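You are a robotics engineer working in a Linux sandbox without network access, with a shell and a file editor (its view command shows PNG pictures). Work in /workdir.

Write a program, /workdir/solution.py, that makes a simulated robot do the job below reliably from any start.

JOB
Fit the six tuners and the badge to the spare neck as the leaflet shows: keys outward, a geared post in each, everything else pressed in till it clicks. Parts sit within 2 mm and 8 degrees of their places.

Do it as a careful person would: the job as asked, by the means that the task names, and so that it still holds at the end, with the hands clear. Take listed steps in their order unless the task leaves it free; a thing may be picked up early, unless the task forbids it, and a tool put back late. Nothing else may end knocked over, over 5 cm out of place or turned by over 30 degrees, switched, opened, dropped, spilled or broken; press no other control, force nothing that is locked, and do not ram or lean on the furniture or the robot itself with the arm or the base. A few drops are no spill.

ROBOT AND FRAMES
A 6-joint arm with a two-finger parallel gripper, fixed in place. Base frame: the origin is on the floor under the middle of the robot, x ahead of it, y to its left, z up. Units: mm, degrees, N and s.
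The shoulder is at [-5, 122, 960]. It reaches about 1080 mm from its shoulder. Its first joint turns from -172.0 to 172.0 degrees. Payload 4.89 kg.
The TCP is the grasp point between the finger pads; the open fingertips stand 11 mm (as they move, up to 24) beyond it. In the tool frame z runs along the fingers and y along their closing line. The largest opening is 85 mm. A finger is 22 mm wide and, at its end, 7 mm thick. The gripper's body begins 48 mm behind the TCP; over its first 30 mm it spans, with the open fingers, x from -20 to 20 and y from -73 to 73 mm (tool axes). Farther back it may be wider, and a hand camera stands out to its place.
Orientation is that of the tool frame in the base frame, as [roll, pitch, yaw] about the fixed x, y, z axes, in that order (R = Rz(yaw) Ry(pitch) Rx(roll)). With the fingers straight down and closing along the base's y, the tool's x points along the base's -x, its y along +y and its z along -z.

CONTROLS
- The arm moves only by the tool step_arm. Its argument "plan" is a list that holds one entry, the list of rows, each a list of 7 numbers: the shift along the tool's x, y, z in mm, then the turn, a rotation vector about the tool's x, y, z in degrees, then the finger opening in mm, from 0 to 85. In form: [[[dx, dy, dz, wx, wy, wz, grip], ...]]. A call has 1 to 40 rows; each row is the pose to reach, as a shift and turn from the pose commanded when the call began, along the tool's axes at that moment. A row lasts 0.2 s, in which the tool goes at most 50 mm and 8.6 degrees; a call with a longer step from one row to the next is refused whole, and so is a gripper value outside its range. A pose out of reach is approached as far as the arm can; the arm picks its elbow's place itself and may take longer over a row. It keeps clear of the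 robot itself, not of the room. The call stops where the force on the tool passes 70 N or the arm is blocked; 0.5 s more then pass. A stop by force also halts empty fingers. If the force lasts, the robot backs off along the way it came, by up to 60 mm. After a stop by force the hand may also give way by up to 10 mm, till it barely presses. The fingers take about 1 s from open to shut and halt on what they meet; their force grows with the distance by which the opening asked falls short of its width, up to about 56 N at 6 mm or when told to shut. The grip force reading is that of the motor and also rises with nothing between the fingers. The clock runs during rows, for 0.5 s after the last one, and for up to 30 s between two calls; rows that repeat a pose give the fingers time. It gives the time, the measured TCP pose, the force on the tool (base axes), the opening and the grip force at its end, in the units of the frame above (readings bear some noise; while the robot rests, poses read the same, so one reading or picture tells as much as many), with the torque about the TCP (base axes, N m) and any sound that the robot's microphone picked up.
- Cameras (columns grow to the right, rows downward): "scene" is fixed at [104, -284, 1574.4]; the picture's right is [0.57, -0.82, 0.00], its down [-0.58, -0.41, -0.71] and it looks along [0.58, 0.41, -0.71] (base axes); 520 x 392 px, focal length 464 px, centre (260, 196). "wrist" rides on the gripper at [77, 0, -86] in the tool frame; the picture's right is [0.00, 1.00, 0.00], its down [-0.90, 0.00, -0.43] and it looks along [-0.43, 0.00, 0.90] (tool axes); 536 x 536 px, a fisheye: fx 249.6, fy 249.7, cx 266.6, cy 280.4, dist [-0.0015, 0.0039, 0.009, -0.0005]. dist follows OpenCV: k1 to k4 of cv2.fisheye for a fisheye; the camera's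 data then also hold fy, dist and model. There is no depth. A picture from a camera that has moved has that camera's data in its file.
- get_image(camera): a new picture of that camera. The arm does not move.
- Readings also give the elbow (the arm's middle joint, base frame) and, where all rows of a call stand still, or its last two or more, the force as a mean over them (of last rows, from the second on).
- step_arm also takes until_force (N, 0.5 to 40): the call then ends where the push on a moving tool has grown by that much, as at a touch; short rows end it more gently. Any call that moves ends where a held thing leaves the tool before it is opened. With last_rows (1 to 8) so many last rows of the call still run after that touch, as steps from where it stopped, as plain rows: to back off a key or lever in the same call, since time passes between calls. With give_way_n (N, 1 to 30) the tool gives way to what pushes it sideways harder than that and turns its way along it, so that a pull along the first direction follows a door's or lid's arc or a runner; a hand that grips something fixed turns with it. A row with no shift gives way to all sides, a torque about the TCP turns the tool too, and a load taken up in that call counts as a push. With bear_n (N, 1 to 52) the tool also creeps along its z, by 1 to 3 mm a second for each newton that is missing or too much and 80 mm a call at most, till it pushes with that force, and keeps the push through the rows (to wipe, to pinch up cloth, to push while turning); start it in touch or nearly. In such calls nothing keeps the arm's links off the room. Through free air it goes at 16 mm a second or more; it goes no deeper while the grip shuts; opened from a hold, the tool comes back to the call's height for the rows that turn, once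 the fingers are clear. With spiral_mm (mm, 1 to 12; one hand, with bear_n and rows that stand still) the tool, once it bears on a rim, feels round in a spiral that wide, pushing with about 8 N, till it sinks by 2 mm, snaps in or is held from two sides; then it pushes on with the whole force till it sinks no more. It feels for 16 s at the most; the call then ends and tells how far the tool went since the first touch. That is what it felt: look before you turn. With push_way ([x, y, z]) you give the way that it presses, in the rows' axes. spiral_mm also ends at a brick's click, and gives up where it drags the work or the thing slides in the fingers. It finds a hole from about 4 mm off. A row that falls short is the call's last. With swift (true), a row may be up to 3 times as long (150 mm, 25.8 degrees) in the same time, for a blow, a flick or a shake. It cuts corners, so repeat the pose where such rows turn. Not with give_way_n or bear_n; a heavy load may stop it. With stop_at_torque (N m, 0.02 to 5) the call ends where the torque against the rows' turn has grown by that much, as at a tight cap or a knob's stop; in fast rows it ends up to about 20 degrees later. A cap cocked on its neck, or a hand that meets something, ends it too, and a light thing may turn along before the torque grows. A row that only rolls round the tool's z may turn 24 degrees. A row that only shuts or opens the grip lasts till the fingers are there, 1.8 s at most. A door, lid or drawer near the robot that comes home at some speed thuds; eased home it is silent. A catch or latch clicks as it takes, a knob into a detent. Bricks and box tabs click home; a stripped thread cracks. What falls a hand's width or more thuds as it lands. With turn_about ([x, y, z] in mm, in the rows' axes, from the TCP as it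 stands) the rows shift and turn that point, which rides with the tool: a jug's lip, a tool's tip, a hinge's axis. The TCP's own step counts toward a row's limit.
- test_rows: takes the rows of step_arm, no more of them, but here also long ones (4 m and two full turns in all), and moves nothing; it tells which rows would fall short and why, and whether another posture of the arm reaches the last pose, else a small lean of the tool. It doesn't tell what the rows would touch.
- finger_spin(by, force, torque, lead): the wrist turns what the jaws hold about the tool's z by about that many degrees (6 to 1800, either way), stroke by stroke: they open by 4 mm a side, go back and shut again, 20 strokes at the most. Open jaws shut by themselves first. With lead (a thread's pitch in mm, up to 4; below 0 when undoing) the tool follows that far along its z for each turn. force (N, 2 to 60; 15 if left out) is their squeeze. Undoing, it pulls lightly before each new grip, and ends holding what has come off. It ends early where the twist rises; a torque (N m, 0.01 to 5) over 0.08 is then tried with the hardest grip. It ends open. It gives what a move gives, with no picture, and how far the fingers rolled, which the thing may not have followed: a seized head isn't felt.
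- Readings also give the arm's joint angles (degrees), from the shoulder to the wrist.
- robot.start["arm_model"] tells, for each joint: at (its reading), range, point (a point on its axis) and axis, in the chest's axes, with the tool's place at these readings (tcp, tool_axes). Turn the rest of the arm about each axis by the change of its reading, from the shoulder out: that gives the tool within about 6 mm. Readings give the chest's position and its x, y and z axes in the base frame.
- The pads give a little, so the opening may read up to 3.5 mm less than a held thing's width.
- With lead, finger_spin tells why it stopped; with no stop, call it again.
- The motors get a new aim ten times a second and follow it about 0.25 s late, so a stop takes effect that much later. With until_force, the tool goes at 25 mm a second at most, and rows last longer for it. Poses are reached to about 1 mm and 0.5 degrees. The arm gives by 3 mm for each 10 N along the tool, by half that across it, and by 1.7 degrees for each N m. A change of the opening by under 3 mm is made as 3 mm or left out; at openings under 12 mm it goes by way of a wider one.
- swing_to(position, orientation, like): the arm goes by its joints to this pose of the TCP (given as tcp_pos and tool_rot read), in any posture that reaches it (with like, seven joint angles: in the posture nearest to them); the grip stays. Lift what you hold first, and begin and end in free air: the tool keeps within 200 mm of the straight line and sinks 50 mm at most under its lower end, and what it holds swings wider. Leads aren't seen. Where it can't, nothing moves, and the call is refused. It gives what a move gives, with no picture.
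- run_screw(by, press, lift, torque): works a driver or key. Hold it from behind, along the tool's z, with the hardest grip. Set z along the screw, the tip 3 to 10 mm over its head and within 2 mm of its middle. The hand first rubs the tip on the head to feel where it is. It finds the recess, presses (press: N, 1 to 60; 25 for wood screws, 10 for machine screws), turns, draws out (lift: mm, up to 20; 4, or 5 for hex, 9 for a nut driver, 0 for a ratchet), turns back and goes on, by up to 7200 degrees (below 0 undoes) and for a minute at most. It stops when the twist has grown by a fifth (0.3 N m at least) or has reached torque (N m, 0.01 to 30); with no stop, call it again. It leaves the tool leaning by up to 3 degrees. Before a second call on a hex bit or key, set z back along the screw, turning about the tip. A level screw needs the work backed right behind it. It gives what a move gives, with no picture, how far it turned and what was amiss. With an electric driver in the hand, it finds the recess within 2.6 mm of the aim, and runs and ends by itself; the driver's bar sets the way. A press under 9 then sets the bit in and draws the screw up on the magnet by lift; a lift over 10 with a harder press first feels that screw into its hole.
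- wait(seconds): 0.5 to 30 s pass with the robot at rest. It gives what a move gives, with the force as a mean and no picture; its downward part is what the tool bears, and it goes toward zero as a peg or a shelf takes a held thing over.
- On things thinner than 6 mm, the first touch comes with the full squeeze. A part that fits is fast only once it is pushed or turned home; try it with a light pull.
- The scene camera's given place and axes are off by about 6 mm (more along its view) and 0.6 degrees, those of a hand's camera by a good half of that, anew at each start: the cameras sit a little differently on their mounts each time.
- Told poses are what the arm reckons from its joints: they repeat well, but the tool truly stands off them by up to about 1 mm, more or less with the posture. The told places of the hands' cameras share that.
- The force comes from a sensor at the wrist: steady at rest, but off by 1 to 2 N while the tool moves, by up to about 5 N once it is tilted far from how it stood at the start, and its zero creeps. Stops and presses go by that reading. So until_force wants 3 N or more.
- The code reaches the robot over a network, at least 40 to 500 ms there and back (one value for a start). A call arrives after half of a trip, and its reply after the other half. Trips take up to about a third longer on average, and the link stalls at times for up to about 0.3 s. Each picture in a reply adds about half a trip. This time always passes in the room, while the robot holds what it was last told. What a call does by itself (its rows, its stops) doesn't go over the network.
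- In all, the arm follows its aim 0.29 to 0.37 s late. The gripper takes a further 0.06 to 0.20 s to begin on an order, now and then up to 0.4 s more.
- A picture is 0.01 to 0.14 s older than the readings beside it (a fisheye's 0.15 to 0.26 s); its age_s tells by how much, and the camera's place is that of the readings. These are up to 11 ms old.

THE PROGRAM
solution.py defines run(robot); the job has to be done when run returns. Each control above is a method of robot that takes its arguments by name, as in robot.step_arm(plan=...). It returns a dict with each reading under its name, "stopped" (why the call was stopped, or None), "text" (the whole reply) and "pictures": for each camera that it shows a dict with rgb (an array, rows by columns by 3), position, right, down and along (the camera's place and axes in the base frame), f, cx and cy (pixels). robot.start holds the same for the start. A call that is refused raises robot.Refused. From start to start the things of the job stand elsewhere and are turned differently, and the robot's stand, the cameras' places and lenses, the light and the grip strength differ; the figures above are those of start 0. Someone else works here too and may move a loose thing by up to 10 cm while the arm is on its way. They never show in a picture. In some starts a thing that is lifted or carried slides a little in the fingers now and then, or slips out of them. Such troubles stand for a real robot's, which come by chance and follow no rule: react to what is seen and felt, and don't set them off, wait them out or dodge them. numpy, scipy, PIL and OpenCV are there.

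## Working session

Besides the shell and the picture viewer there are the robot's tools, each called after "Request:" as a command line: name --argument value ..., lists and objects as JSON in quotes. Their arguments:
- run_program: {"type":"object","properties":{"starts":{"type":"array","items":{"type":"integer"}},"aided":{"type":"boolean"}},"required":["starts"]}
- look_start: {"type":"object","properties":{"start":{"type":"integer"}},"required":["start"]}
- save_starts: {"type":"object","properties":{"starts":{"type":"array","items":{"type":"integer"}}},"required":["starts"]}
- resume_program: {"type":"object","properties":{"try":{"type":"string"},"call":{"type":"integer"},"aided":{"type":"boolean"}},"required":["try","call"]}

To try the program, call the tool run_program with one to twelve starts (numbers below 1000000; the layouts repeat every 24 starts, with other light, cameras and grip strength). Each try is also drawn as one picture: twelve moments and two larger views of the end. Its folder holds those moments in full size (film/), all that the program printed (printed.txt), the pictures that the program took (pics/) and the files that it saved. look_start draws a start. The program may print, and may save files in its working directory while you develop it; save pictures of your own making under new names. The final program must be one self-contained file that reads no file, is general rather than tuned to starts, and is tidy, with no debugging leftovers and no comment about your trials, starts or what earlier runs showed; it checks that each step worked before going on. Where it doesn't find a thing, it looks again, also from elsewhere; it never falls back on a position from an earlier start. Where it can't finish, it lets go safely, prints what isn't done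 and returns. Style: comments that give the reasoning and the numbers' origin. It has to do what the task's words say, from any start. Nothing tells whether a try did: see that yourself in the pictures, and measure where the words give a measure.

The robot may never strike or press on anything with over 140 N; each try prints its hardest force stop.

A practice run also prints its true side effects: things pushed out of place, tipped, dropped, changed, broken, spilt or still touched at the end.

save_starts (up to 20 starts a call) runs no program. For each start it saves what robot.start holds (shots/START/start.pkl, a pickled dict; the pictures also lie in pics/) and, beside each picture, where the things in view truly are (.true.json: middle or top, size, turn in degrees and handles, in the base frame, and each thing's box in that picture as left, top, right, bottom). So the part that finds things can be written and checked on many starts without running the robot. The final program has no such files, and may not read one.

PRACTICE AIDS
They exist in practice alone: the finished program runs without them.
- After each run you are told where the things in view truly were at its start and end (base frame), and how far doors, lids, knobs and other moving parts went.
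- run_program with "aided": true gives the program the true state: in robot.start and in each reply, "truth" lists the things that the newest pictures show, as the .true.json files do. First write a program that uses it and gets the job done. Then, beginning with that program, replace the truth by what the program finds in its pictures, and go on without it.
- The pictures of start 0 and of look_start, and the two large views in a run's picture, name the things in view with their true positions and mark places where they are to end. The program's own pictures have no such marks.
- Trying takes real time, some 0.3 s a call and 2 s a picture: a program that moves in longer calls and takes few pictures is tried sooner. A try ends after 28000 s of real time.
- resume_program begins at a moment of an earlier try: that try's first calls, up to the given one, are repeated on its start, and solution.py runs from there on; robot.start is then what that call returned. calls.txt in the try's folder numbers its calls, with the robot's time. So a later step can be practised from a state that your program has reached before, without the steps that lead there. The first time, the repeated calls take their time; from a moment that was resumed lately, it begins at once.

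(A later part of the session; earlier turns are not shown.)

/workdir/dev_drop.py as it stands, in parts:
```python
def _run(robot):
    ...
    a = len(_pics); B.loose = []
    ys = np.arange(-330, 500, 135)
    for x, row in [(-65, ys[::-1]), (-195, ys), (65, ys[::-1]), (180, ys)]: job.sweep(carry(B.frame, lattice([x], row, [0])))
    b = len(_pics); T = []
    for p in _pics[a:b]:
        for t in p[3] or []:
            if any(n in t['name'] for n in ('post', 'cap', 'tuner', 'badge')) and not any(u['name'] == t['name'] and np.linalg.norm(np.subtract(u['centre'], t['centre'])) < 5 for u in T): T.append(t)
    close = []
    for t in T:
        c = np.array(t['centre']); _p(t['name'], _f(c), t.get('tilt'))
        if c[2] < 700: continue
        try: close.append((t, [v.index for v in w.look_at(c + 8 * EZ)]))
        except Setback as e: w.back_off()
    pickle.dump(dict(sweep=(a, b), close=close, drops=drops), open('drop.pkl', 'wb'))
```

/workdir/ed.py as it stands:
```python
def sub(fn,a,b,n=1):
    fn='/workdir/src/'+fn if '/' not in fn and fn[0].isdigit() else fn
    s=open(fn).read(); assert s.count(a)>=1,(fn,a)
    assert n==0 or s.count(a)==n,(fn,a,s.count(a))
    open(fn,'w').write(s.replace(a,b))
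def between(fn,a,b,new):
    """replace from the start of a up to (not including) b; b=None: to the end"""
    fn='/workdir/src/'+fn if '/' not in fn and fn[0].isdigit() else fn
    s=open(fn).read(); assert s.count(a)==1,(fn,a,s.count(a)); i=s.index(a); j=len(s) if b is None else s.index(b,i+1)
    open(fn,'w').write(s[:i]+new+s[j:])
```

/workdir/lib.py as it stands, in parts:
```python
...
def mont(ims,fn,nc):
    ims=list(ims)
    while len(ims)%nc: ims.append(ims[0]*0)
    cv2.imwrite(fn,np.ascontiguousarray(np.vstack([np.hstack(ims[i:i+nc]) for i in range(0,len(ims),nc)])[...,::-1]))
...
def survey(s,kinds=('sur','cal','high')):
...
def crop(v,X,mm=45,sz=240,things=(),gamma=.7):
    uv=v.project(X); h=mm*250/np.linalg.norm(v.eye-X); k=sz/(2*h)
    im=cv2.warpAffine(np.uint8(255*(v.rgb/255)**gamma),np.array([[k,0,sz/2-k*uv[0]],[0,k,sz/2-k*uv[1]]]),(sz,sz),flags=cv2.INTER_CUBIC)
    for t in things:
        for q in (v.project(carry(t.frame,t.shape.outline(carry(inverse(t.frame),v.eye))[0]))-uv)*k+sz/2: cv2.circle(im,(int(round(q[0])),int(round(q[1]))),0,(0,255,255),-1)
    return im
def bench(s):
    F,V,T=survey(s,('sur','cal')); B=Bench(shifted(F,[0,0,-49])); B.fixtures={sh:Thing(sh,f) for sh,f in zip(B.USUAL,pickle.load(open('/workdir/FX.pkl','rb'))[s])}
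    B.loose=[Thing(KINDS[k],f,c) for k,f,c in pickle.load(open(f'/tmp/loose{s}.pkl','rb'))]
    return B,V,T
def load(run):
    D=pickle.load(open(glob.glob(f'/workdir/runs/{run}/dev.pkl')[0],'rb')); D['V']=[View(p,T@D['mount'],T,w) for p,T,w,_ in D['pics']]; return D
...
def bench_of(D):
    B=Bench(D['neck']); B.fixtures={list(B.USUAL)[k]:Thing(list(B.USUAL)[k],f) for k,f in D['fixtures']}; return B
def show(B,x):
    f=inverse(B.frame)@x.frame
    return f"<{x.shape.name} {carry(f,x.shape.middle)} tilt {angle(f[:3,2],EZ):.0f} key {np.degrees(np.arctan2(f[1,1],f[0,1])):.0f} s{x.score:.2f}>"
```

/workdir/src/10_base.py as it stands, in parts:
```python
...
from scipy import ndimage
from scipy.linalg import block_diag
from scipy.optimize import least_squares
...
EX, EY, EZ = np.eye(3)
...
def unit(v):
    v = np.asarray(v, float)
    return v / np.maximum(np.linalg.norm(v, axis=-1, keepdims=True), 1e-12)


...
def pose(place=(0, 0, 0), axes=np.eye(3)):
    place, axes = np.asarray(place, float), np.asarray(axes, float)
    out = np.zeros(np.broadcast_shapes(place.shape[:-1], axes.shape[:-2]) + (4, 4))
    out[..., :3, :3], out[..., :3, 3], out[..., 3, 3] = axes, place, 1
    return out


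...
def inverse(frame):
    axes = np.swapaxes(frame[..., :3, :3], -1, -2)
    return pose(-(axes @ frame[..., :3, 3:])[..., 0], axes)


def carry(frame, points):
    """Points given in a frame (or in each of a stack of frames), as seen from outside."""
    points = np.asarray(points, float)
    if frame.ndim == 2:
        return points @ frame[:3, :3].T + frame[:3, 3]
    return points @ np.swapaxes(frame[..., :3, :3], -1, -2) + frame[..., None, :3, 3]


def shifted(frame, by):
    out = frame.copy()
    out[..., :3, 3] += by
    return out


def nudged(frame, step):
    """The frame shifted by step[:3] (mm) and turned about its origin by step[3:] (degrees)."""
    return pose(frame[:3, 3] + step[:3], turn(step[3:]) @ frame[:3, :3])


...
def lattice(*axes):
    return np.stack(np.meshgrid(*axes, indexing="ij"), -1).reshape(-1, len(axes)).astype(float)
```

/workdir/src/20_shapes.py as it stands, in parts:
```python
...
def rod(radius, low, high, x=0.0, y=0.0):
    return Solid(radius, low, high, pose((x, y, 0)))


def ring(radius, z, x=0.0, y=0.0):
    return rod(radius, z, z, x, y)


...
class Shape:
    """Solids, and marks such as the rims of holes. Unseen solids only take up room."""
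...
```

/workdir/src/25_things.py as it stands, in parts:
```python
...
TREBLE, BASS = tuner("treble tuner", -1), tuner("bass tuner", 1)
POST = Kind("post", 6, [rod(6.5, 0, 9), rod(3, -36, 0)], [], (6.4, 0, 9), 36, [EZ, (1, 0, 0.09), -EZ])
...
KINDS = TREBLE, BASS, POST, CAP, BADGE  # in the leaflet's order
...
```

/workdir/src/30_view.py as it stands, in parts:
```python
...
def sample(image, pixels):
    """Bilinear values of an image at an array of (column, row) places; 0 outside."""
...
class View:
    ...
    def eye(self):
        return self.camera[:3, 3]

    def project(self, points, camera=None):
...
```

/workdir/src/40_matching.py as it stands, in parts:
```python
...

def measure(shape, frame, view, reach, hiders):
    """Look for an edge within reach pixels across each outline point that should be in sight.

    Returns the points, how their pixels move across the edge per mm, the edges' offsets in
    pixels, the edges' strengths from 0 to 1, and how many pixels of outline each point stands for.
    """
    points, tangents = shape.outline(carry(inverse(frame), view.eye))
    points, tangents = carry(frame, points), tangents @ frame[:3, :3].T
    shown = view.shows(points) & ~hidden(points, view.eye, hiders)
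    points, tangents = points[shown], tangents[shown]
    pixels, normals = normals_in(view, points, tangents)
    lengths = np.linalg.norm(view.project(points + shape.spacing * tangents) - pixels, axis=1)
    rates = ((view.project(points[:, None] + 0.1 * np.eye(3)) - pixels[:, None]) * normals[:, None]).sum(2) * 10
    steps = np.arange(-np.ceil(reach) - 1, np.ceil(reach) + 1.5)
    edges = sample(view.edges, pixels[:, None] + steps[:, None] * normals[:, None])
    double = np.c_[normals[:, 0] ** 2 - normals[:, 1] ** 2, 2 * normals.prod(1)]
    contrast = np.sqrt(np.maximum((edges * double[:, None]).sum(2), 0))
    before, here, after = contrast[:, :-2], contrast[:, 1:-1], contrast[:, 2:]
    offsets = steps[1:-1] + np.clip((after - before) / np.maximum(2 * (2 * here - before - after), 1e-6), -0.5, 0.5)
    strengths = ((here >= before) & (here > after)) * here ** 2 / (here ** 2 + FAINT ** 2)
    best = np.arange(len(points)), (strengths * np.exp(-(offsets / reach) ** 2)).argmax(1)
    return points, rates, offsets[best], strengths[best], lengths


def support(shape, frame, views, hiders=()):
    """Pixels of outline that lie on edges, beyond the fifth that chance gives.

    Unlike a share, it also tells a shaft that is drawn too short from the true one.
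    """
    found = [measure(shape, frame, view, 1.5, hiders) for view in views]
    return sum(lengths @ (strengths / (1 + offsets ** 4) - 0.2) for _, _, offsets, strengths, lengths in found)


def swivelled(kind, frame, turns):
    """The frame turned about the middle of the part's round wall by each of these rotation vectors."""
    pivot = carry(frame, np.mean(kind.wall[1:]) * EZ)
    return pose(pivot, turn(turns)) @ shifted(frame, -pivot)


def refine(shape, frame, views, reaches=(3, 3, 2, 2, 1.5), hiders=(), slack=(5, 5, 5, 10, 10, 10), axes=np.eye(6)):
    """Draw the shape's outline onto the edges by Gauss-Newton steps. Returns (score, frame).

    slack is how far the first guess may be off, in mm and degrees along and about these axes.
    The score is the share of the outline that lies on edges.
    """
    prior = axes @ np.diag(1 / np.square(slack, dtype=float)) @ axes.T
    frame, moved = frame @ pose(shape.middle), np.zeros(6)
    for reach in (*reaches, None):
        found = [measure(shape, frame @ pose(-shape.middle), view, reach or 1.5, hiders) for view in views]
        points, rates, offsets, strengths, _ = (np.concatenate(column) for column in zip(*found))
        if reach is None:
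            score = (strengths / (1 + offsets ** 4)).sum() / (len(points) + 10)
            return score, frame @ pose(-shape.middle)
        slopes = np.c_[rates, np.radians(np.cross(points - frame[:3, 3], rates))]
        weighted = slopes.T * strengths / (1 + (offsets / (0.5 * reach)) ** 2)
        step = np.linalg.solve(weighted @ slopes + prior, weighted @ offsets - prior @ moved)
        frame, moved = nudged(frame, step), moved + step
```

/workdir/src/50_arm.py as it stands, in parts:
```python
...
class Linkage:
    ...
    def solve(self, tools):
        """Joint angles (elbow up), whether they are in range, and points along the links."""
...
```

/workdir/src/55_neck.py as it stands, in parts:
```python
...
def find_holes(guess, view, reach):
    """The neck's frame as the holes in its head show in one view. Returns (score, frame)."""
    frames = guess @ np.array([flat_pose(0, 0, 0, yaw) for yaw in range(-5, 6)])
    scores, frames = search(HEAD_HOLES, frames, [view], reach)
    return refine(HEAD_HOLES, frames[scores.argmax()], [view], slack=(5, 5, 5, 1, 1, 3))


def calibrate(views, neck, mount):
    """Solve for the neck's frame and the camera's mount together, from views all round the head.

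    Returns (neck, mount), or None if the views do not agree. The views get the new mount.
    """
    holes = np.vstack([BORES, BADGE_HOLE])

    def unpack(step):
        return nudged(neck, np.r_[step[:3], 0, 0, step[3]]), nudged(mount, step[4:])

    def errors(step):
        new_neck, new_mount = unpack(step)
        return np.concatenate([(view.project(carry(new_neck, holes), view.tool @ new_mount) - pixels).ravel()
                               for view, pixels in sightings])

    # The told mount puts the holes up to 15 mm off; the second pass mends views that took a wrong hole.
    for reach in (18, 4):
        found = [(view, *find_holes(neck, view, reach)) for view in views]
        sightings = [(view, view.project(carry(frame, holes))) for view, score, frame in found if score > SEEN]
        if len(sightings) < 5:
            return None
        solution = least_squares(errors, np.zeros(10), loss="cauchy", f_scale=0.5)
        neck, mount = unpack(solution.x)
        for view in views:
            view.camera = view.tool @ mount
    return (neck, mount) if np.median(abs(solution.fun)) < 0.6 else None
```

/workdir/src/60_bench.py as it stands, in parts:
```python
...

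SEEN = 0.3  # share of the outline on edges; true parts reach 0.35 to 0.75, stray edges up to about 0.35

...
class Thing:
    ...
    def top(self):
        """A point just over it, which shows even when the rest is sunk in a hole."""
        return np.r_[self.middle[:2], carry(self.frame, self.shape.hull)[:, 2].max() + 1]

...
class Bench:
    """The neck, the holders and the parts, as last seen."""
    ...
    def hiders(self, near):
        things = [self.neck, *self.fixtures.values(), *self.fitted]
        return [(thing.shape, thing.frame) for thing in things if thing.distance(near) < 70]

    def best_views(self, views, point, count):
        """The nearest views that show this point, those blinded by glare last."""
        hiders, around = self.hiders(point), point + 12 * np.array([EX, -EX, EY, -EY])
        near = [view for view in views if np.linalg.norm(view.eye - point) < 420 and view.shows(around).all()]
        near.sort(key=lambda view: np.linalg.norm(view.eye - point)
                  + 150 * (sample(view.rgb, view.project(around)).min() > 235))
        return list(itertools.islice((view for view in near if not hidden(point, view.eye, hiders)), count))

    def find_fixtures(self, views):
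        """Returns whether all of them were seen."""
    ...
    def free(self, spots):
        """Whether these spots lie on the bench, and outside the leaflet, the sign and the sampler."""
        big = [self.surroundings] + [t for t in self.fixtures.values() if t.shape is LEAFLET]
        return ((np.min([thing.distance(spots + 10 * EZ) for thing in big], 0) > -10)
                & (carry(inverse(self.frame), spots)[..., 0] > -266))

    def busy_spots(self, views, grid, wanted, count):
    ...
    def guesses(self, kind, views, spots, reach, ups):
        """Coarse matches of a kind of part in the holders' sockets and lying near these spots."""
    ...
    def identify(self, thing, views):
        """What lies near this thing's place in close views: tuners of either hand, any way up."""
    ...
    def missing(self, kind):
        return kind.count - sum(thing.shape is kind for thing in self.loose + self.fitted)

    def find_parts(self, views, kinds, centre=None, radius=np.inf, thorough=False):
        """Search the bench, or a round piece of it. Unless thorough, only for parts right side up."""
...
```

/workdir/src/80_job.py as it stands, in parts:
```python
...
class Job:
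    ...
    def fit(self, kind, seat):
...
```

View /workdir/v/c_013_start4.png

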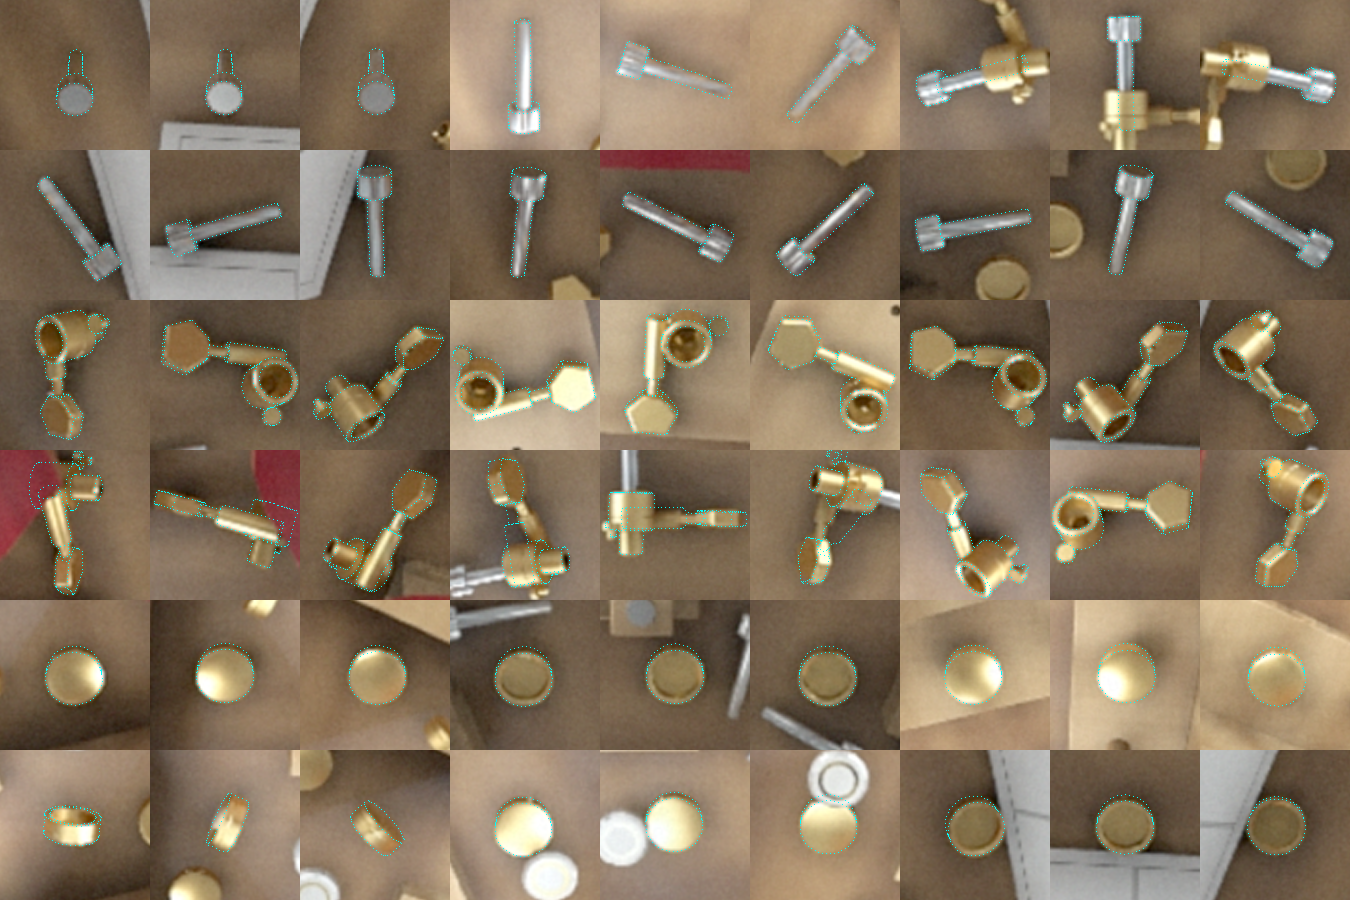

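```bash
cd /workdir && export OMP_NUM_THREADS=1 OPENBLAS_NUM_THREADS=1; cat > t_a.py <<'E'
from lib import *
R1=Shape([], [ring(9.2,3)],unseen=[rod(1,-5,-4)]); R2=Shape([], [ring(9.2,-2)],unseen=[rod(1,-5,-4)])
def stat(frame,W):
    out=[]
    for r,z in ((9.2,3),(9.2,-2),(8,3),(7,3)):
        S=Shape([], [ring(r,z)],unseen=[rod(1,-5,-4)],spacing=1.0)
        m=[measure(S,frame,v,1.5,()) for v in W]
        out.append(np.mean([ (s/(1+o**4)).mean() for _,_,o,s,_ in m]))
    # curvature of brightness along spokes
    a=np.radians(np.arange(0,360,10)); rr=np.arange(3,9.1,.5)
    X=carry(frame,np.stack([np.outer(np.cos(a),rr),np.outer(np.sin(a),rr),np.full((len(a),len(rr)),3)],-1))
    c=[]
    for v in W:
        L=sample(v.log,v.project(X)).mean(2)
        c.append(np.percentile((L[:,:-4]+L[:,4:]-2*L[:,2:-2]).max(1),75))
    return np.round(out,2).tolist(),np.round(c,3).tolist()
for r in ('013_start1','013_start4'):
    D=load(r); P=pickle.load(open(f'runs/{r}/drop.pkl','rb')); C=pickle.load(open(f'/tmp/close_{r}.pkl','rb')); B=bench_of(D)
    for (t,idx),(k,f,s) in zip(P['close'],C):
        if k==3 and t['tilt']!=90: print(t['tilt'],stat(f,[D['V'][i] for i in idx]))
    if r=='013_start1':
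        a,b=P['sweep']; f=B.frame@pose((40.4,185.8,5)); print('far 180',stat(f,B.best_views(D['V'][a:b],f[:3,3]+5*EZ,3)))
D=load('012_start2')
for i,k,a,b in D['last']:
    if k==3: print('n',stat(b,D['V'][i-3:i]))
E
python t_a.py
```

```text
0 ([0.06, 0.08, 0.02, 0.02], [0.007000000216066837, 0.012000000104308128, 0.008999999612569809])
0 ([0.02, 0.05, 0.04, 0.06], [0.01899999938905239, 0.035999998450279236, 0.010999999940395355])
0 ([0.04, 0.08, 0.01, 0.02], [0.007000000216066837, 0.00800000037997961, 0.008999999612569809])
0 ([0.04, 0.1, 0.05, 0.04], [0.00800000037997961, 0.013000000268220901, 0.009999999776482582])
far 180 ([0.56, 0.43, 0.26, 0.33], [0.23999999463558197, 0.1379999965429306, 0.13199999928474426])
0 ([0.09, 0.11, 0.04, 0.04], [0.029999999329447746, 0.02500000037252903, 0.02800000086426735])
180 ([0.46, 0.37, 0.28, 0.32], [0.24500000476837158, 0.18700000643730164, 0.2329999953508377])
0 ([0.13, 0.14, 0.07, 0.05], [0.02500000037252903, 0.024000000208616257, 0.026000000536441803])
0 ([0.06, 0.19, 0.04, 0.04], [0.004999999888241291, 0.00800000037997961, 0.019999999552965164])
180 ([0.49, 0.44, 0.26, 0.21], [0.21400000154972076, 0.2549999952316284, 0.11100000143051147])
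n ([0.1, 0.14, 0.02, 0.02], [0.014000000432133675, 0.019999999552965164, 0.012000000104308128])
n ([0.08, 0.15, 0.02, 0.02], [0.017000000923871994, 0.01899999938905239, 0.01600000075995922])
n ([0.09, 0.12, 0.03, 0.03], [0.02199999988079071, 0.017999999225139618, 0.014000000432133675])
n ([0.11, 0.13, 0.02, 0.01], [0.019999999552965164, 0.023000000044703484, 0.013000000268220901])
n ([0.09, 0.16, 0.02, 0.02], [0.02500000037252903, 0.02199999988079071, 0.019999999552965164])
n ([0.11, 0.19, 0.03, 0.03], [0.024000000208616257, 0.029999999329447746, 0.012000000104308128])
```

```bash
cd /workdir && export OMP_NUM_THREADS=1 OPENBLAS_NUM_THREADS=1; cat > t_a.py <<'E'
from lib import *
import scipy.linalg
r=sys.argv[1]; D=load(r); P=pickle.load(open(f'runs/{r}/drop.pkl','rb')); a,b=P['sweep']; B=bench_of(D); V=D['V'][a:b]
for k in KINDS: k.count+=6
SEEN_=SEEN
B.find_parts(V,KINDS,thorough=True)
pickle.dump([(KINDS.index(x.shape),x.frame,x.score) for x in B.loose],open(f'/tmp/far_{r}.pkl','wb'))
E
cat > t_b.py <<'E'
from lib import *
import scipy.linalg
def sc(B,x,V):
    W=B.best_views(V,x.top,5); m=[measure(x.shape,x.frame,v,1.5,B.hiders(x.middle)) for v in W]
    p,ra,o,s,_=(np.concatenate(c) for c in zip(*m)); w=s/(1+o**4); n=unit(ra)[:,:2]
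    e=scipy.linalg.eigvalsh((n.T*w)@n,n.T@n+3*np.eye(2))
    n=unit(ra); e3=scipy.linalg.eigvalsh((n.T*w)@n,n.T@n+1*np.eye(3))
    pv=[(s/(1+o**4)).mean() for _,_,o,s,_ in m]
    return 'min2 %.2f min3 %.2f minview %.2f'%(e[0],e3[0],min(pv))
for r in ('013_start1','013_start4'):
    D=load(r); P=pickle.load(open(f'runs/{r}/drop.pkl','rb')); a,b=P['sweep']; B=bench_of(D); V=D['V'][a:b]
    for k,f,s in sorted(pickle.load(open(f'/tmp/far_{r}.pkl','rb')),key=lambda z:z[0]):
        x=Thing(KINDS[k],f,s); print(show(B,x),sc(B,x,V))
E
(python t_a.py 013_start1 & python t_a.py 013_start4; wait); python t_b.py
```

```text
<treble tuner [-97.9 394.1   9.8] tilt 21 key 169 s0.62> min2 0.56 min3 0.56 minview 0.53
<treble tuner [-133.1  -94.1   11.2] tilt 169 key -177 s0.55> min2 0.52 min3 0.51 minview 0.48
<treble tuner [-248.2  149.3    9.6] tilt 21 key -82 s0.42> min2 0.41 min3 0.36 minview 0.35
<treble tuner [177.5 240.2  10.6] tilt 47 key 91 s0.31> min2 0.14 min3 0.14 minview 0.22
<bass tuner [-58.8 213.   12.4] tilt 46 key -151 s0.60> min2 0.55 min3 0.55 minview 0.55
<bass tuner [-106.1  472.2   12.7] tilt 49 key 50 s0.54> min2 0.52 min3 0.50 minview 0.44
<bass tuner [164.2 228.8  10.6] tilt 108 key 81 s0.50> min2 0.49 min3 0.43 minview 0.42
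<post [-51.9 -73.5   5.6] tilt 85 key -142 s0.73> min2 0.50 min3 0.51 minview 0.67
<post [-178.3  386.     4.8] tilt 85 key 50 s0.71> min2 0.50 min3 0.51 minview 0.67
<post [-107.4  -23.7    5.4] tilt 85 key -69 s0.68> min2 0.55 min3 0.55 minview 0.50
<post [ -74.4 -124.2   23.1] tilt 1 key 90 s0.53> min2 0.51 min3 0.50 minview 0.49
<post [89.4 31.9 22.6] tilt 2 key 90 s0.46> min2 0.40 min3 0.40 minview 0.41
<post [ 89.8 255.3  22.9] tilt 1 key 90 s0.46> min2 0.43 min3 0.40 minview 0.39
<post [-189.6 -393.     4.7] tilt 82 key -3 s0.45> min2 0.04 min3 0.04 minview 0.40
<post [-187.8 -346.7    3.7] tilt 86 key -3 s0.43> min2 0.01 min3 0.01 minview 0.41
<post [-224.7 -382.     3.6] tilt 86 key -7 s0.41> min2 0.03 min3 0.02 minview 0.40
<post [-101.8 -344.1    3. ] tilt 89 key -4 s0.40> min2 0.01 min3 0.01 minview 0.32
<post [-228.6 -336.7    3.4] tilt 89 key -174 s0.40> min2 0.01 min3 0.01 minview 0.36
<post [-104.8 -384.9    2.6] tilt 90 key 6 s0.39> min2 0.02 min3 0.02 minview 0.30
<post [ -64.5 -350.7    3.5] tilt 87 key -178 s0.38> min2 0.01 min3 0.01 minview 0.29
<post [-102.2 -422.5    5.9] tilt 80 key 5 s0.33> min2 0.03 min3 0.03 minview 0.22
<cap [-82.4 -49.4   3.5] tilt 0 key 90 s0.74> min2 0.72 min3 0.71 minview 0.64
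<cap [  87.4 -118.9    3.5] tilt 0 key 90 s0.73> min2 0.72 min3 0.73 minview 0.70
<cap [ 40.4 185.8   3.9] tilt 0 key 90 s0.73> min2 0.71 min3 0.70 minview 0.55
<cap [-122.7   26.7    3.5] tilt 0 key 90 s0.70> min2 0.69 min3 0.68 minview 0.69
<cap [ 59.5 -41.3   3. ] tilt 0 key 90 s0.69> min2 0.65 min3 0.65 minview 0.56
<cap [-79.8 258.9   3.5] tilt 0 key 90 s0.66> min2 0.65 min3 0.66 minview 0.58
<badge [74.2 43.   6.1] tilt 0 key 90 s0.51> min2 0.51 min3 0.46 minview 0.44
<badge [ 225.3 -279.9    8.9] tilt 48 key 108 s0.35> min2 0.26 min3 0.11 minview 0.09
<treble tuner [ 91.7 -37.4  12.3] tilt 48 key 152 s0.52> min2 0.45 min3 0.44 minview 0.49
<treble tuner [ 77.4 260.1  12.7] tilt 44 key -102 s0.49> min2 0.44 min3 0.43 minview 0.37
<treble tuner [-144.9  171.6   21.9] tilt 2 key -5 s0.44> min2 0.34 min3 0.34 minview 0.35
<treble tuner [-110.5  435.9   11.7] tilt 113 key 81 s0.35> min2 0.34 min3 0.29 minview 0.28
<bass tuner [-73.7  59.2  12.6] tilt 49 key 88 s0.49> min2 0.46 min3 0.45 minview 0.45
<bass tuner [  36.1 -116.3   10. ] tilt 110 key -98 s0.47> min2 0.43 min3 0.43 minview 0.37
<bass tuner [ 207.4 -330.8   14.4] tilt 107 key 164 s0.31> min2 0.20 min3 0.20 minview 0.28
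<post [ 70.4 187.6   6.7] tilt 86 key 79 s0.62> min2 0.43 min3 0.43 minview 0.53
<post [71.6 13.2  6.8] tilt 88 key -25 s0.56> min2 0.46 min3 0.44 minview 0.40
<post [  89.9 -119.6   22.9] tilt 2 key 90 s0.56> min2 0.53 min3 0.51 minview 0.49
<post [130.7 230.6   4.8] tilt 82 key -165 s0.54> min2 0.40 min3 0.41 minview 0.51
<post [-132.   416.9    7.3] tilt 91 key 87 s0.50> min2 0.43 min3 0.38 minview 0.37
<post [-126.9    3.     5.2] tilt 86 key 161 s0.45> min2 0.44 min3 0.42 minview 0.37
<post [134.  185.7   6.4] tilt 89 key -1 s0.36> min2 0.29 min3 0.29 minview 0.19
<post [-192.  -317.5    3.4] tilt 85 key -176 s0.34> min2 0.03 min3 0.03 minview 0.31
<post [-190.4 -372.8    4.1] tilt 88 key 2 s0.31> min2 0.01 min3 0.01 minview 0.28
<post [-189.7 -399.4    5.9] tilt 83 key -6 s0.31> min2 0.02 min3 0.02 minview 0.24
<post [-145.1  -39.4    4.9] tilt 81 key -91 s0.30> min2 0.20 min3 0.19 minview 0.25
<post [-224.1 -373.3    4.6] tilt 88 key -6 s0.30> min2 0.01 min3 0.01 minview 0.22
<cap [ -76.2 -120.3    3.7] tilt 0 key 90 s0.72> min2 0.69 min3 0.65 minview 0.68
<cap [-101.2  -47.     3.1] tilt 0 key 90 s0.65> min2 0.61 min3 0.54 minview 0.54
<cap [-112.5 -106.3   11.7] tilt 90 key -23 s0.57> min2 0.41 min3 0.42 minview 0.54
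<cap [ 74.1 159.8   4.3] tilt 0 key 90 s0.57> min2 0.55 min3 0.54 minview 0.45
<cap [120.9  55.6   3.7] tilt 0 key 90 s0.56> min2 0.51 min3 0.50 minview 0.46
<cap [-114.9 -221.4   23.1] tilt 0 key 90 s0.53> min2 0.48 min3 0.47 minview 0.46
<badge [-97.7 -67.6   6.4] tilt 0 key 90 s0.49> min2 0.46 min3 0.44 minview 0.39
<badge [131.8 239.9   8. ] tilt 48 key -89 s0.40> min2 0.09 min3 0.08 minview 0.33
<badge [ 238.2 -309.3    8.9] tilt 48 key 86 s0.34> min2 0.17 min3 0.03 minview 0.03
```

```bash
cd /workdir && export OMP_NUM_THREADS=1 OPENBLAS_NUM_THREADS=1; cat t_fix.py t_parts.py t_neck.py; python - <<'E'
from ed import *
sub('10_base.py','from scipy.linalg import block_diag','from scipy.linalg import block_diag, eigvalsh')
between('40_matching.py','def refine(',None,'''def clarity(shape, frame, views, hiders=()):
    """The share of the outline that lies on edges, taken across the direction in which it is least.

    So the two parallel edges of a lead or a board do not pass for a shaft.
    """
    _, rates, offsets, strengths, _ = measure(shape, frame, views, 1.5, hiders)
    across = unit(rates)[:, :2]
    # The three points added keep a shape that hardly shows from scoring.
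    return eigvalsh(across.T * strengths / (1 + offsets ** 4) @ across, across.T @ across + 3 * np.eye(2))[0]


def refine(shape, frame, views, reaches=(3, 3, 2, 2, 1.5), hiders=(), slack=(5, 5, 5, 10, 10, 10), axes=np.eye(6)):
    """Draw the shape's outline onto the edges by Gauss-Newton steps. Returns (clarity, frame).

    slack is how far the first guess may be off, in mm and degrees along and about these axes.
    """
    prior = axes @ np.diag(1 / np.square(slack, dtype=float)) @ axes.T
    centred, moved = frame @ pose(shape.middle), np.zeros(6)
    for reach in reaches:
        points, rates, offsets, strengths, _ = measure(shape, frame, views, reach, hiders)
        slopes = np.c_[rates, np.radians(np.cross(points - centred[:3, 3], rates))]
        weighted = slopes.T * strengths / (1 + (offsets / (0.5 * reach)) ** 2)
        step = np.linalg.solve(weighted @ slopes + prior, weighted @ offsets - prior @ moved)
        centred, moved = nudged(centred, step), moved + step
        frame = centred @ pose(-shape.middle)
    return clarity(shape, frame, views, hiders), frame
''')
sub('40_matching.py','def measure(shape, frame, view, reach, hiders):','def measure_in(view, shape, frame, reach, hiders):')
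between('40_matching.py','def support(','def swivelled(','''def measure(shape, frame, views, reach, hiders):
    found = [measure_in(view, shape, frame, reach, hiders) for view in views]
    return [np.concatenate(column) for column in zip(*found)]


def support(shape, frame, views, hiders=()):
    """Pixels of outline that lie on edges, beyond the fifth that chance gives.

    Unlike a share, it tells a shaft that is drawn too short from the true one, and a cap's hollow side from its top.
    """
    _, _, offsets, strengths, lengths = measure(shape, frame, views, 1.5, hiders)
    return lengths @ (strengths / (1 + offsets ** 4) - 0.2)


''')
E
```

```text
from lib import *
out={}
for s in range(24):
    t0=time.time(); F,V,T=survey(s,('sur','high')); B=Bench(shifted(F,[0,0,-49])); ok=B.find_fixtures(V)
    print(s,ok,*[f'{t.score:.2f} {carry(inverse(B.frame),t.frame[:3,3])[:2].round()} {yaw_of(t.frame)-yaw_of(F):.0f} |' for t in B.fixtures.values()],'%.0fs'%(time.time()-t0))
    out[s]=[t.frame for t in B.fixtures.values()]
pickle.dump(out,open('FX.pkl','wb'))
from lib import *
import os
FX=pickle.load(open('FX.pkl','rb'))
def nm(t):
    for k in KINDS:
        if k.name in t['name'] and 'holder' not in t['name']: return k
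def one(s):
    t0=time.time(); F,V,T=survey(s,('sur','cal')); B=Bench(shifted(F,[0,0,-49])); B.fixtures={sh:Thing(sh,f) for sh,f in zip(B.USUAL,FX[s])}
    xs=np.arange(-270,270,3.); ys=np.arange(-420,600,3.); grid=carry(B.frame,lattice(xs,ys,[0])).reshape(len(xs),len(ys),3)
    tiles=grid[6::13,6::13].reshape(-1,3); tiles=tiles[B.free(tiles)]
    busy=B.busy_spots(V,grid,24); res=[]; ts=[]
    for k in KINDS:
        t1=time.time()
        G=B.guesses(k,V,busy,15,k.ups[:2]) if k.keyed else B.guesses(k,V,tiles,21,k.ups[:1])
        G.sort(key=lambda t:-t.score); keep=[]
        for g in G:
            if sum(np.linalg.norm(g.middle-h.middle)<10 for h in keep)<(2 if k.keyed else 1): keep.append(g)
            if len(keep)>=(20 if k.keyed else k.count+8): break
        for g in keep:
            f=B.fit(g,V); tr=[t for t in T if nm(t) is k and np.linalg.norm(f.middle-t['centre'])<4]
            res.append((k.name,g.score,f.score,f.frame,tr[0] if tr else None))
        ts.append(round(time.time()-t1))
    pickle.dump((res,T,B.frame),open(f'/tmp/det{s}.pkl','wb'))
    o=f'{s} {ts}'
    for k in KINDS:
        R=sorted([r for r in res if r[0]==k.name],key=lambda r:-r[2]); seen=[]; txt=''
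        for r in R:
            c=carry(r[3],k.middle)
            if any(np.linalg.norm(c-d)<8 for d in seen): continue
            seen.append(c)
            if len(seen)<=k.count+1 or r[4]: txt+=f" {r[2]*100:.0f}{'' if r[4] else '?'}"
        o+=f' |{txt}'
    return o
if __name__=='__main__':
    from multiprocessing import Pool
    with Pool(2) as p:
        for o in p.imap(one,eval(sys.argv[1])): print(o,flush=True)
import pickle,time
for f in ('10_base','30_view','50_arm'): exec(open(f'/workdir/src/{f}.py').read())
from geo import mont
np.set_printoptions(precision=1,suppress=True,linewidth=150)
HEAD=[(0,-103),(25,-98),(43,-80),(39,0),(41,62),(22,95),(28,565)]
def find(views):
    res=5.; xs=np.arange(100,1300,res); ys=np.arange(-900,1100,res)
    G=lattice(xs,ys,[785]).reshape(len(xs),len(ys),3)
    red=np.max([np.clip((sample(v.redness(),v.project(G))-.25)/.35,0,1) for v in views],0).astype(np.float32)
    red=np.mean([np.clip((sample(v.redness(),v.project(G))-.25)/.35,0,1) for v in views],0).astype(np.float32)
    out=np.array(HEAD+[(-x,y) for x,y in HEAD[::-1]],float); best=(-1,)
    for yaw in np.arange(-90,90.1,2):
        P=out@turn(EZ*yaw)[:2,:2].T/res; lo=np.floor(P.min(0))-7; sz=(np.ceil(P.max(0)-lo)+8).astype(int)
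        m=np.zeros(sz,np.uint8); cv2.fillPoly(m,[np.round((P-lo)[:,::-1]*16).astype(np.int32)],1,shift=4)
        ring=cv2.dilate(m,np.ones((11,11),np.uint8))-m
        k=(m/m.sum()-ring/ring.sum()).astype(np.float32)
        s=cv2.filter2D(red,-1,k,anchor=(int(-lo[1]),int(-lo[0])),borderType=cv2.BORDER_CONSTANT)
        i,j=np.unravel_index(s.argmax(),s.shape)
        if s[i,j]>best[0]: best=(float(s[i,j]),xs[i],ys[j],yaw)
    return best,red
ims=[]
for s in range(24):
    st=pickle.load(open(f'shots/{s}/start.pkl','rb'))
    vs=[View(p) for p in st['pictures'].values()]
    b,red=find(vs); b1,_=find(vs[:1]); b2,_=find(vs[1:])
    L=Linkage(st); T=pose(st['tcp_pos'],Rotation.from_euler('xyz',st['tool_rot'],degrees=True).as_matrix())
    print(s,*[f'{x[0]:.2f} {np.array(x[1:])}' for x in (b,b1,b2)],L.solve(T)[0]-np.delete(st['joint angles'],2) if s<3 else '',np.array([L.upper,L.fore,L.side,L.hand,L.link,*L.base]) if s<3 else '')
```

```bash
cd /workdir && export OMP_NUM_THREADS=1 OPENBLAS_NUM_THREADS=1; cp FX.pkl FX_old.pkl; cat > t_all.py <<'E'
from lib import *
FX=pickle.load(open('FX_old.pkl','rb'))
def nm(t):
    for k in KINDS:
        if k.name in t['name'] and 'holder' not in t['name']: return k
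def one(s):
    t0=time.time(); F,V,T=survey(s,('sur','high')); B=Bench(shifted(F,[0,0,-49])); ok=B.find_fixtures(V)
    o=f'{s} {ok} '+' '.join(f'{t.score:.2f}/{np.linalg.norm((t.frame-f)[:3,3]):.0f}' for t,f in zip(B.fixtures.values(),FX[s]))
    F,V,T=survey(s,('sur','cal'))
    o+=' holes '+' '.join('%.2f'%x for x in np.percentile([find_holes(B.frame,v,4)[0] for v in survey(s,('cal',))[1]],[0,50]))
    B.find_parts(V,KINDS)
    pickle.dump([(KINDS.index(x.shape),x.frame,x.score) for x in B.loose],open(f'/tmp/loose{s}.pkl','wb'))
    for k in KINDS:
        o+=' |'+''.join(f" {x.score*100:.0f}{'' if any(nm(t) is k and np.linalg.norm(x.middle-t['centre'])<4 for t in T) else '?'}" for x in B.loose if x.shape is k)+' !!'*(B.missing(k)!=0)
    return o+' %.0fs'%(time.time()-t0)
if __name__=='__main__':
    from multiprocessing import Pool
    with Pool(2) as p:
        for o in p.imap(one,eval(sys.argv[1])): print(o,flush=True)
E
timeout 570 python t_all.py "range(24)"
```

```text
0 True 0.70/0 0.66/0 0.63/0 0.69/0 holes 0.70 0.79 | 62 50 44 | 60 55 46 | 60 56 53 52 47 37 | 48? 46? 43 42 39 38 | 54? 32s
1 True 0.75/0 0.67/0 0.77/0 0.70/0 holes 0.75 0.80 | 66 53 43 | 57 57 53 | 57 55 53 52 49 44 | 64 63 62 59? 59? 59 | 53? 33s
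2 True 0.77/0 0.67/0 0.72/0 0.73/0 holes 0.67 0.75 | 56 54 48 | 55 54 49 | 60 57 46 45 42 38 | 67 66 65 64? 63? 60 | 45? 31s
3 True 0.61/0 0.57/0 0.56/0 0.59/0 holes 0.67 0.69 | 50 48 47 | 54 46 44 | 56 53 50 43 38 31 | 54 53? 53 52 51 47 | 54? 28s
4 True 0.43/0 0.47/0 0.43/0 0.60/0 holes 0.74 0.78 | 47 45 42 | 48 46 46 | 56 56 53 43 39 36 | 50 48 46 44 44 40 | 51? 29s
5 True 0.66/0 0.69/0 0.68/0 0.69/0 holes 0.73 0.76 | 58 58 54 | 59 57 50 | 53 48 47 46 43 42 | 67? 67? 62 61 58 58 | 57? 27s
6 True 0.57/0 0.53/0 0.57/0 0.65/0 holes 0.66 0.74 | 54 52 34 | 56 45 44 | 55 47 45 44 37 36 | 58 56 55 55 53 52 | 49? 24s
7 True 0.52/0 0.61/0 0.62/0 0.76/0 holes 0.72 0.79 | 65 54 41 | 54 53 48 | 57 45 43 42 39 33 | 64? 62? 59 58 55 53 | 62? 29s
8 True 0.71/0 0.66/0 0.69/0 0.64/0 holes 0.73 0.77 | 54 49 31 | 62 54 47 | 59 51 50 49 47 39 | 64 63 63 63? 62? 58 | 49? 25s
9 True 0.58/0 0.55/0 0.55/0 0.60/0 holes 0.74 0.79 | 58 53 52 35? 32? !! | 53 47 !! | 57 46 42 42 37 36 | 58? 55 54 52? 51 46 | 54? 25s
10 True 0.84/0 0.70/0 0.75/0 0.67/0 holes 0.78 0.83 | 68 57 51 | 63 62 61 | 54 53 52 46 41 41 | 75? 75 74 72 71 70? | 66? 21s
11 True 0.67/0 0.63/0 0.62/0 0.63/0 holes 0.74 0.80 | 58 51 47 | 55 54 52 | 53 52 51 45 44 41 | 62 58 56 54 53 52 | 63 24s
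12 True 0.68/0 0.65/0 0.70/0 0.68/0 holes 0.67 0.74 | 60 55 51 | 55 54 43 32? !! | 52 49 48 42 42 !! | 70 69 68? 68? 66 64 | 56? 22s
13 True 0.48/0 0.41/0 0.44/0 0.67/0 holes 0.73 0.78 | 57 49 46 | 49 49 41 | 39 38 37 34 30 30 | 49 47 47 46? 46 46 | 46? 27s
14 True 0.80/0 0.69/0 0.73/0 0.73/0 holes 0.73 0.78 | 63 52 51 | 63 63 55 | 56 53 52 47 44 43 | 73? 71 71 70? 59 56 | 62? 23s
15 True 0.51/0 0.50/0 0.51/0 0.57/0 holes 0.68 0.75 | 49 48 45 | 44 43 42 | 48 45 40 38 35 !! | 47 46? 44 43 42 40 | 37? 26s
16 True 0.54/0 0.56/0 0.49/0 0.65/0 holes 0.69 0.78 | 56 40 38 | 46 45 !! | 49 48 45 41 41 37 | 59 58 57? 53 53 52? | 41? 20s
17 True 0.42/0 0.35/0 0.31/0 0.50/0 holes 0.72 0.79 | 46 38? 34 32 !! | 49 32 !! | 46 36 36 32? !! | 44? 36 36 35? 32 !! | 35? 21s
18 True 0.68/0 0.65/0 0.63/0 0.72/0 holes 0.76 0.82 | 66 51 43 | 65 58 50 | 62 50 50 49 47 46 | 71? 71? 68 51 47 47 | 48? 27s
19 True 0.67/0 0.60/0 0.62/0 0.67/0 holes 0.69 0.77 | 51 47 43 | 60 54 49 | 59 55 47 47 46 46 | 57? 54? 48 45 41 40 | 50? 30s
20 True 0.71/0 0.61/0 0.71/0 0.63/0 holes 0.68 0.76 | 55 55 51 | 55 54 48 | 65 54 50 49 48 48 | 56? 51? 50 49 49 49 | 74? 28s
21 True 0.76/0 0.62/0 0.73/0 0.62/0 holes 0.72 0.83 | 58 53 43 | 63 56 52 32? !! | 56 53 52 51 46 41 | 54 54 54 54? 53 52 | 57? 26s
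22 True 0.65/0 0.66/0 0.69/0 0.63/0 holes 0.65 0.77 | 49 46 44 | 54 51 44 | 49 48 47 47 46 42 | 63 61? 60? 59 56 56 | 55? 24s
23 True 0.60/0 0.54/0 0.65/0 0.68/0 holes 0.66 0.71 | 68 51 47 | 50 44 39 | 55 45 43 42 41 37 | 60? 56? 54 51 51 47 | 44? 20s
```

```bash
cd /workdir && export OMP_NUM_THREADS=1 OPENBLAS_NUM_THREADS=1; python - <<'E'
from ed import *
between('60_bench.py','SEEN = 0.3','\n\n','SEEN = 0.2  # clarity; true parts reach 0.25 in poor light and 0.75 in good, stray edges seldom 0.3')
sub('55_neck.py','if score > SEEN]','if score > 0.3]')
sub('t_all.py',"    return o+' %.0fs'","""    for t in T:
        if nm(t) and not any(nm(t) is x.shape and np.linalg.norm(x.middle-t['centre'])<4 for x in B.loose): o+=f"\\n   MISS {t['name']} {carry(inverse(B.frame),t['centre'])} {t['tilt']} "+' '.join(show(B,x) for x in B.loose if np.linalg.norm(x.middle-t['centre'])<25)
    return o+' %.0fs'""")
E
timeout 570 python t_all.py "[8,9,12,13,15,16,17,21,3,7]"
```

```text
8 True 0.71/0 0.66/0 0.69/0 0.64/0 holes 0.73 0.77 | 54 49 31 | 62 54 47 28? 28? !! | 59 51 50 49 47 39 20? !! | 64 63 63 63? 62? 58 | 49? 30s
9 True 0.58/0 0.55/0 0.55/0 0.60/0 holes 0.74 0.79 | 58 53 52 35? 32? !! | 53 47 !! | 57 46 42 42 37 36 22? !! | 58? 55 54 52? 51 46 | 54?
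   MISS bass tuner [-51.5 108.5   8.2] 46 <treble tuner [-51.8 110.6  11.5] tilt 47 key 8 s0.35> 29s
12 True 0.68/0 0.65/0 0.70/0 0.68/0 holes 0.67 0.74 | 60 55 51 | 55 54 43 32? 24? !! | 52 49 48 42 42 22? 21? !! | 70 69 68? 68? 66 64 | 56?
   MISS geared post [-227.9   48.3   22.2] 0  22s
13 True 0.48/0 0.41/0 0.44/0 0.67/0 holes 0.73 0.78 | 57 49 46 | 49 49 41 29? !! | 39 38 37 34 30 30 | 49 47 47 46? 46 46 | 46? 24s
15 True 0.51/0 0.50/0 0.51/0 0.57/0 holes 0.68 0.75 | 49 48 45 | 44 43 42 | 48 45 40 38 35 !! | 47 46? 44 43 42 40 26? !! | 37?
   MISS geared post [57.4 87.5  4.6] 85  29s
16 True 0.54/0 0.56/0 0.49/0 0.65/0 holes 0.69 0.78 | 56 40 38 21? !! | 46 45 29? 28? 25 !! | 49 48 45 41 41 37 27? !! | 59 58 57? 53 53 52? 24? !! | 41? 18s
17 True 0.42/0 0.35/0 0.31/0 0.50/0 holes 0.72 0.79 | 46 38? 34 32 24? !! | 49 32 24? 21? !! | 46 36 36 32? 27 25 23 !! | 44? 36 36 35? 32 29 26? !! | 35?
   MISS bass tuner [-64.3 189.9  10.3] 21  20s
21 True 0.76/0 0.62/0 0.73/0 0.62/0 holes 0.72 0.83 | 58 53 43 21? !! | 63 56 52 32? 28? !! | 56 53 52 51 46 41 30? 27? !! | 54 54 54 54? 53 52 22? !! | 57? 26s
3 True 0.61/0 0.57/0 0.56/0 0.59/0 holes 0.67 0.69 | 50 48 47 | 54 46 44 27? 26? !! | 56 53 50 43 38 31 | 54 53? 53 52 51 47 | 54? 25s
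7 True 0.52/0 0.61/0 0.62/0 0.76/0 holes 0.72 0.79 | 65 54 41 | 54 53 48 | 57 45 43 42 39 33 | 64? 62? 59 58 55 53 | 62? 28s
```

```bash
cd /workdir && export OMP_NUM_THREADS=1 OPENBLAS_NUM_THREADS=1; cat > t_a.py <<'E'
from lib import *
ims=[]
for s,k,p in ((12,POST,(-227.9,48.3,22.2)),(17,BASS,(-64.3,189.9,10.3)),(9,BASS,(-51.5,108.5,8.2))):
    B,V,T=bench(s); X=carry(B.frame,p); t=Thing(k,pose(X-k.middle)); W=B.best_views(V,t.top,5)
    x=B.identify(t,W); print(show(B,x))
    if k is POST:
        print(show(B,B.fit(t,V))); G=B.guesses(k,V,np.array([X*(1,1,0)+(0,0,B.frame[2,3])]),21,k.ups[:1]); print([show(B,g) for g in G])
    else:
        xs, ys = np.arange(-270, 300, 3), np.arange(-420, 620, 3); grid = carry(B.frame, lattice(xs, ys, [0])).reshape(len(xs), len(ys), 3)
        sp=B.busy_spots(V,grid,B.free(grid),24); print(len(sp),np.sort(np.linalg.norm((sp-X)[:,:2],axis=1))[:2])
    ims+=[crop(v,X,35,220,[x]) for v in W]
mont(ims,'v/a.png',5)
E
python t_a.py
```

```text
<post [-228.2   48.    24.2] tilt 0 key 135 s0.25>
<post [-228.1   47.9   24.2] tilt 1 key 135 s0.28>
['<post [-227.9   48.3   22.5] tilt 0 key 135 s0.20>']
<bass tuner [-64.5 189.3  10.4] tilt 18 key 174 s0.40>
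24 [19.3 52.4]
<bass tuner [-51.9 108.1   8.2] tilt 47 key -19 s0.53>
24 [17.5 59.5]
```

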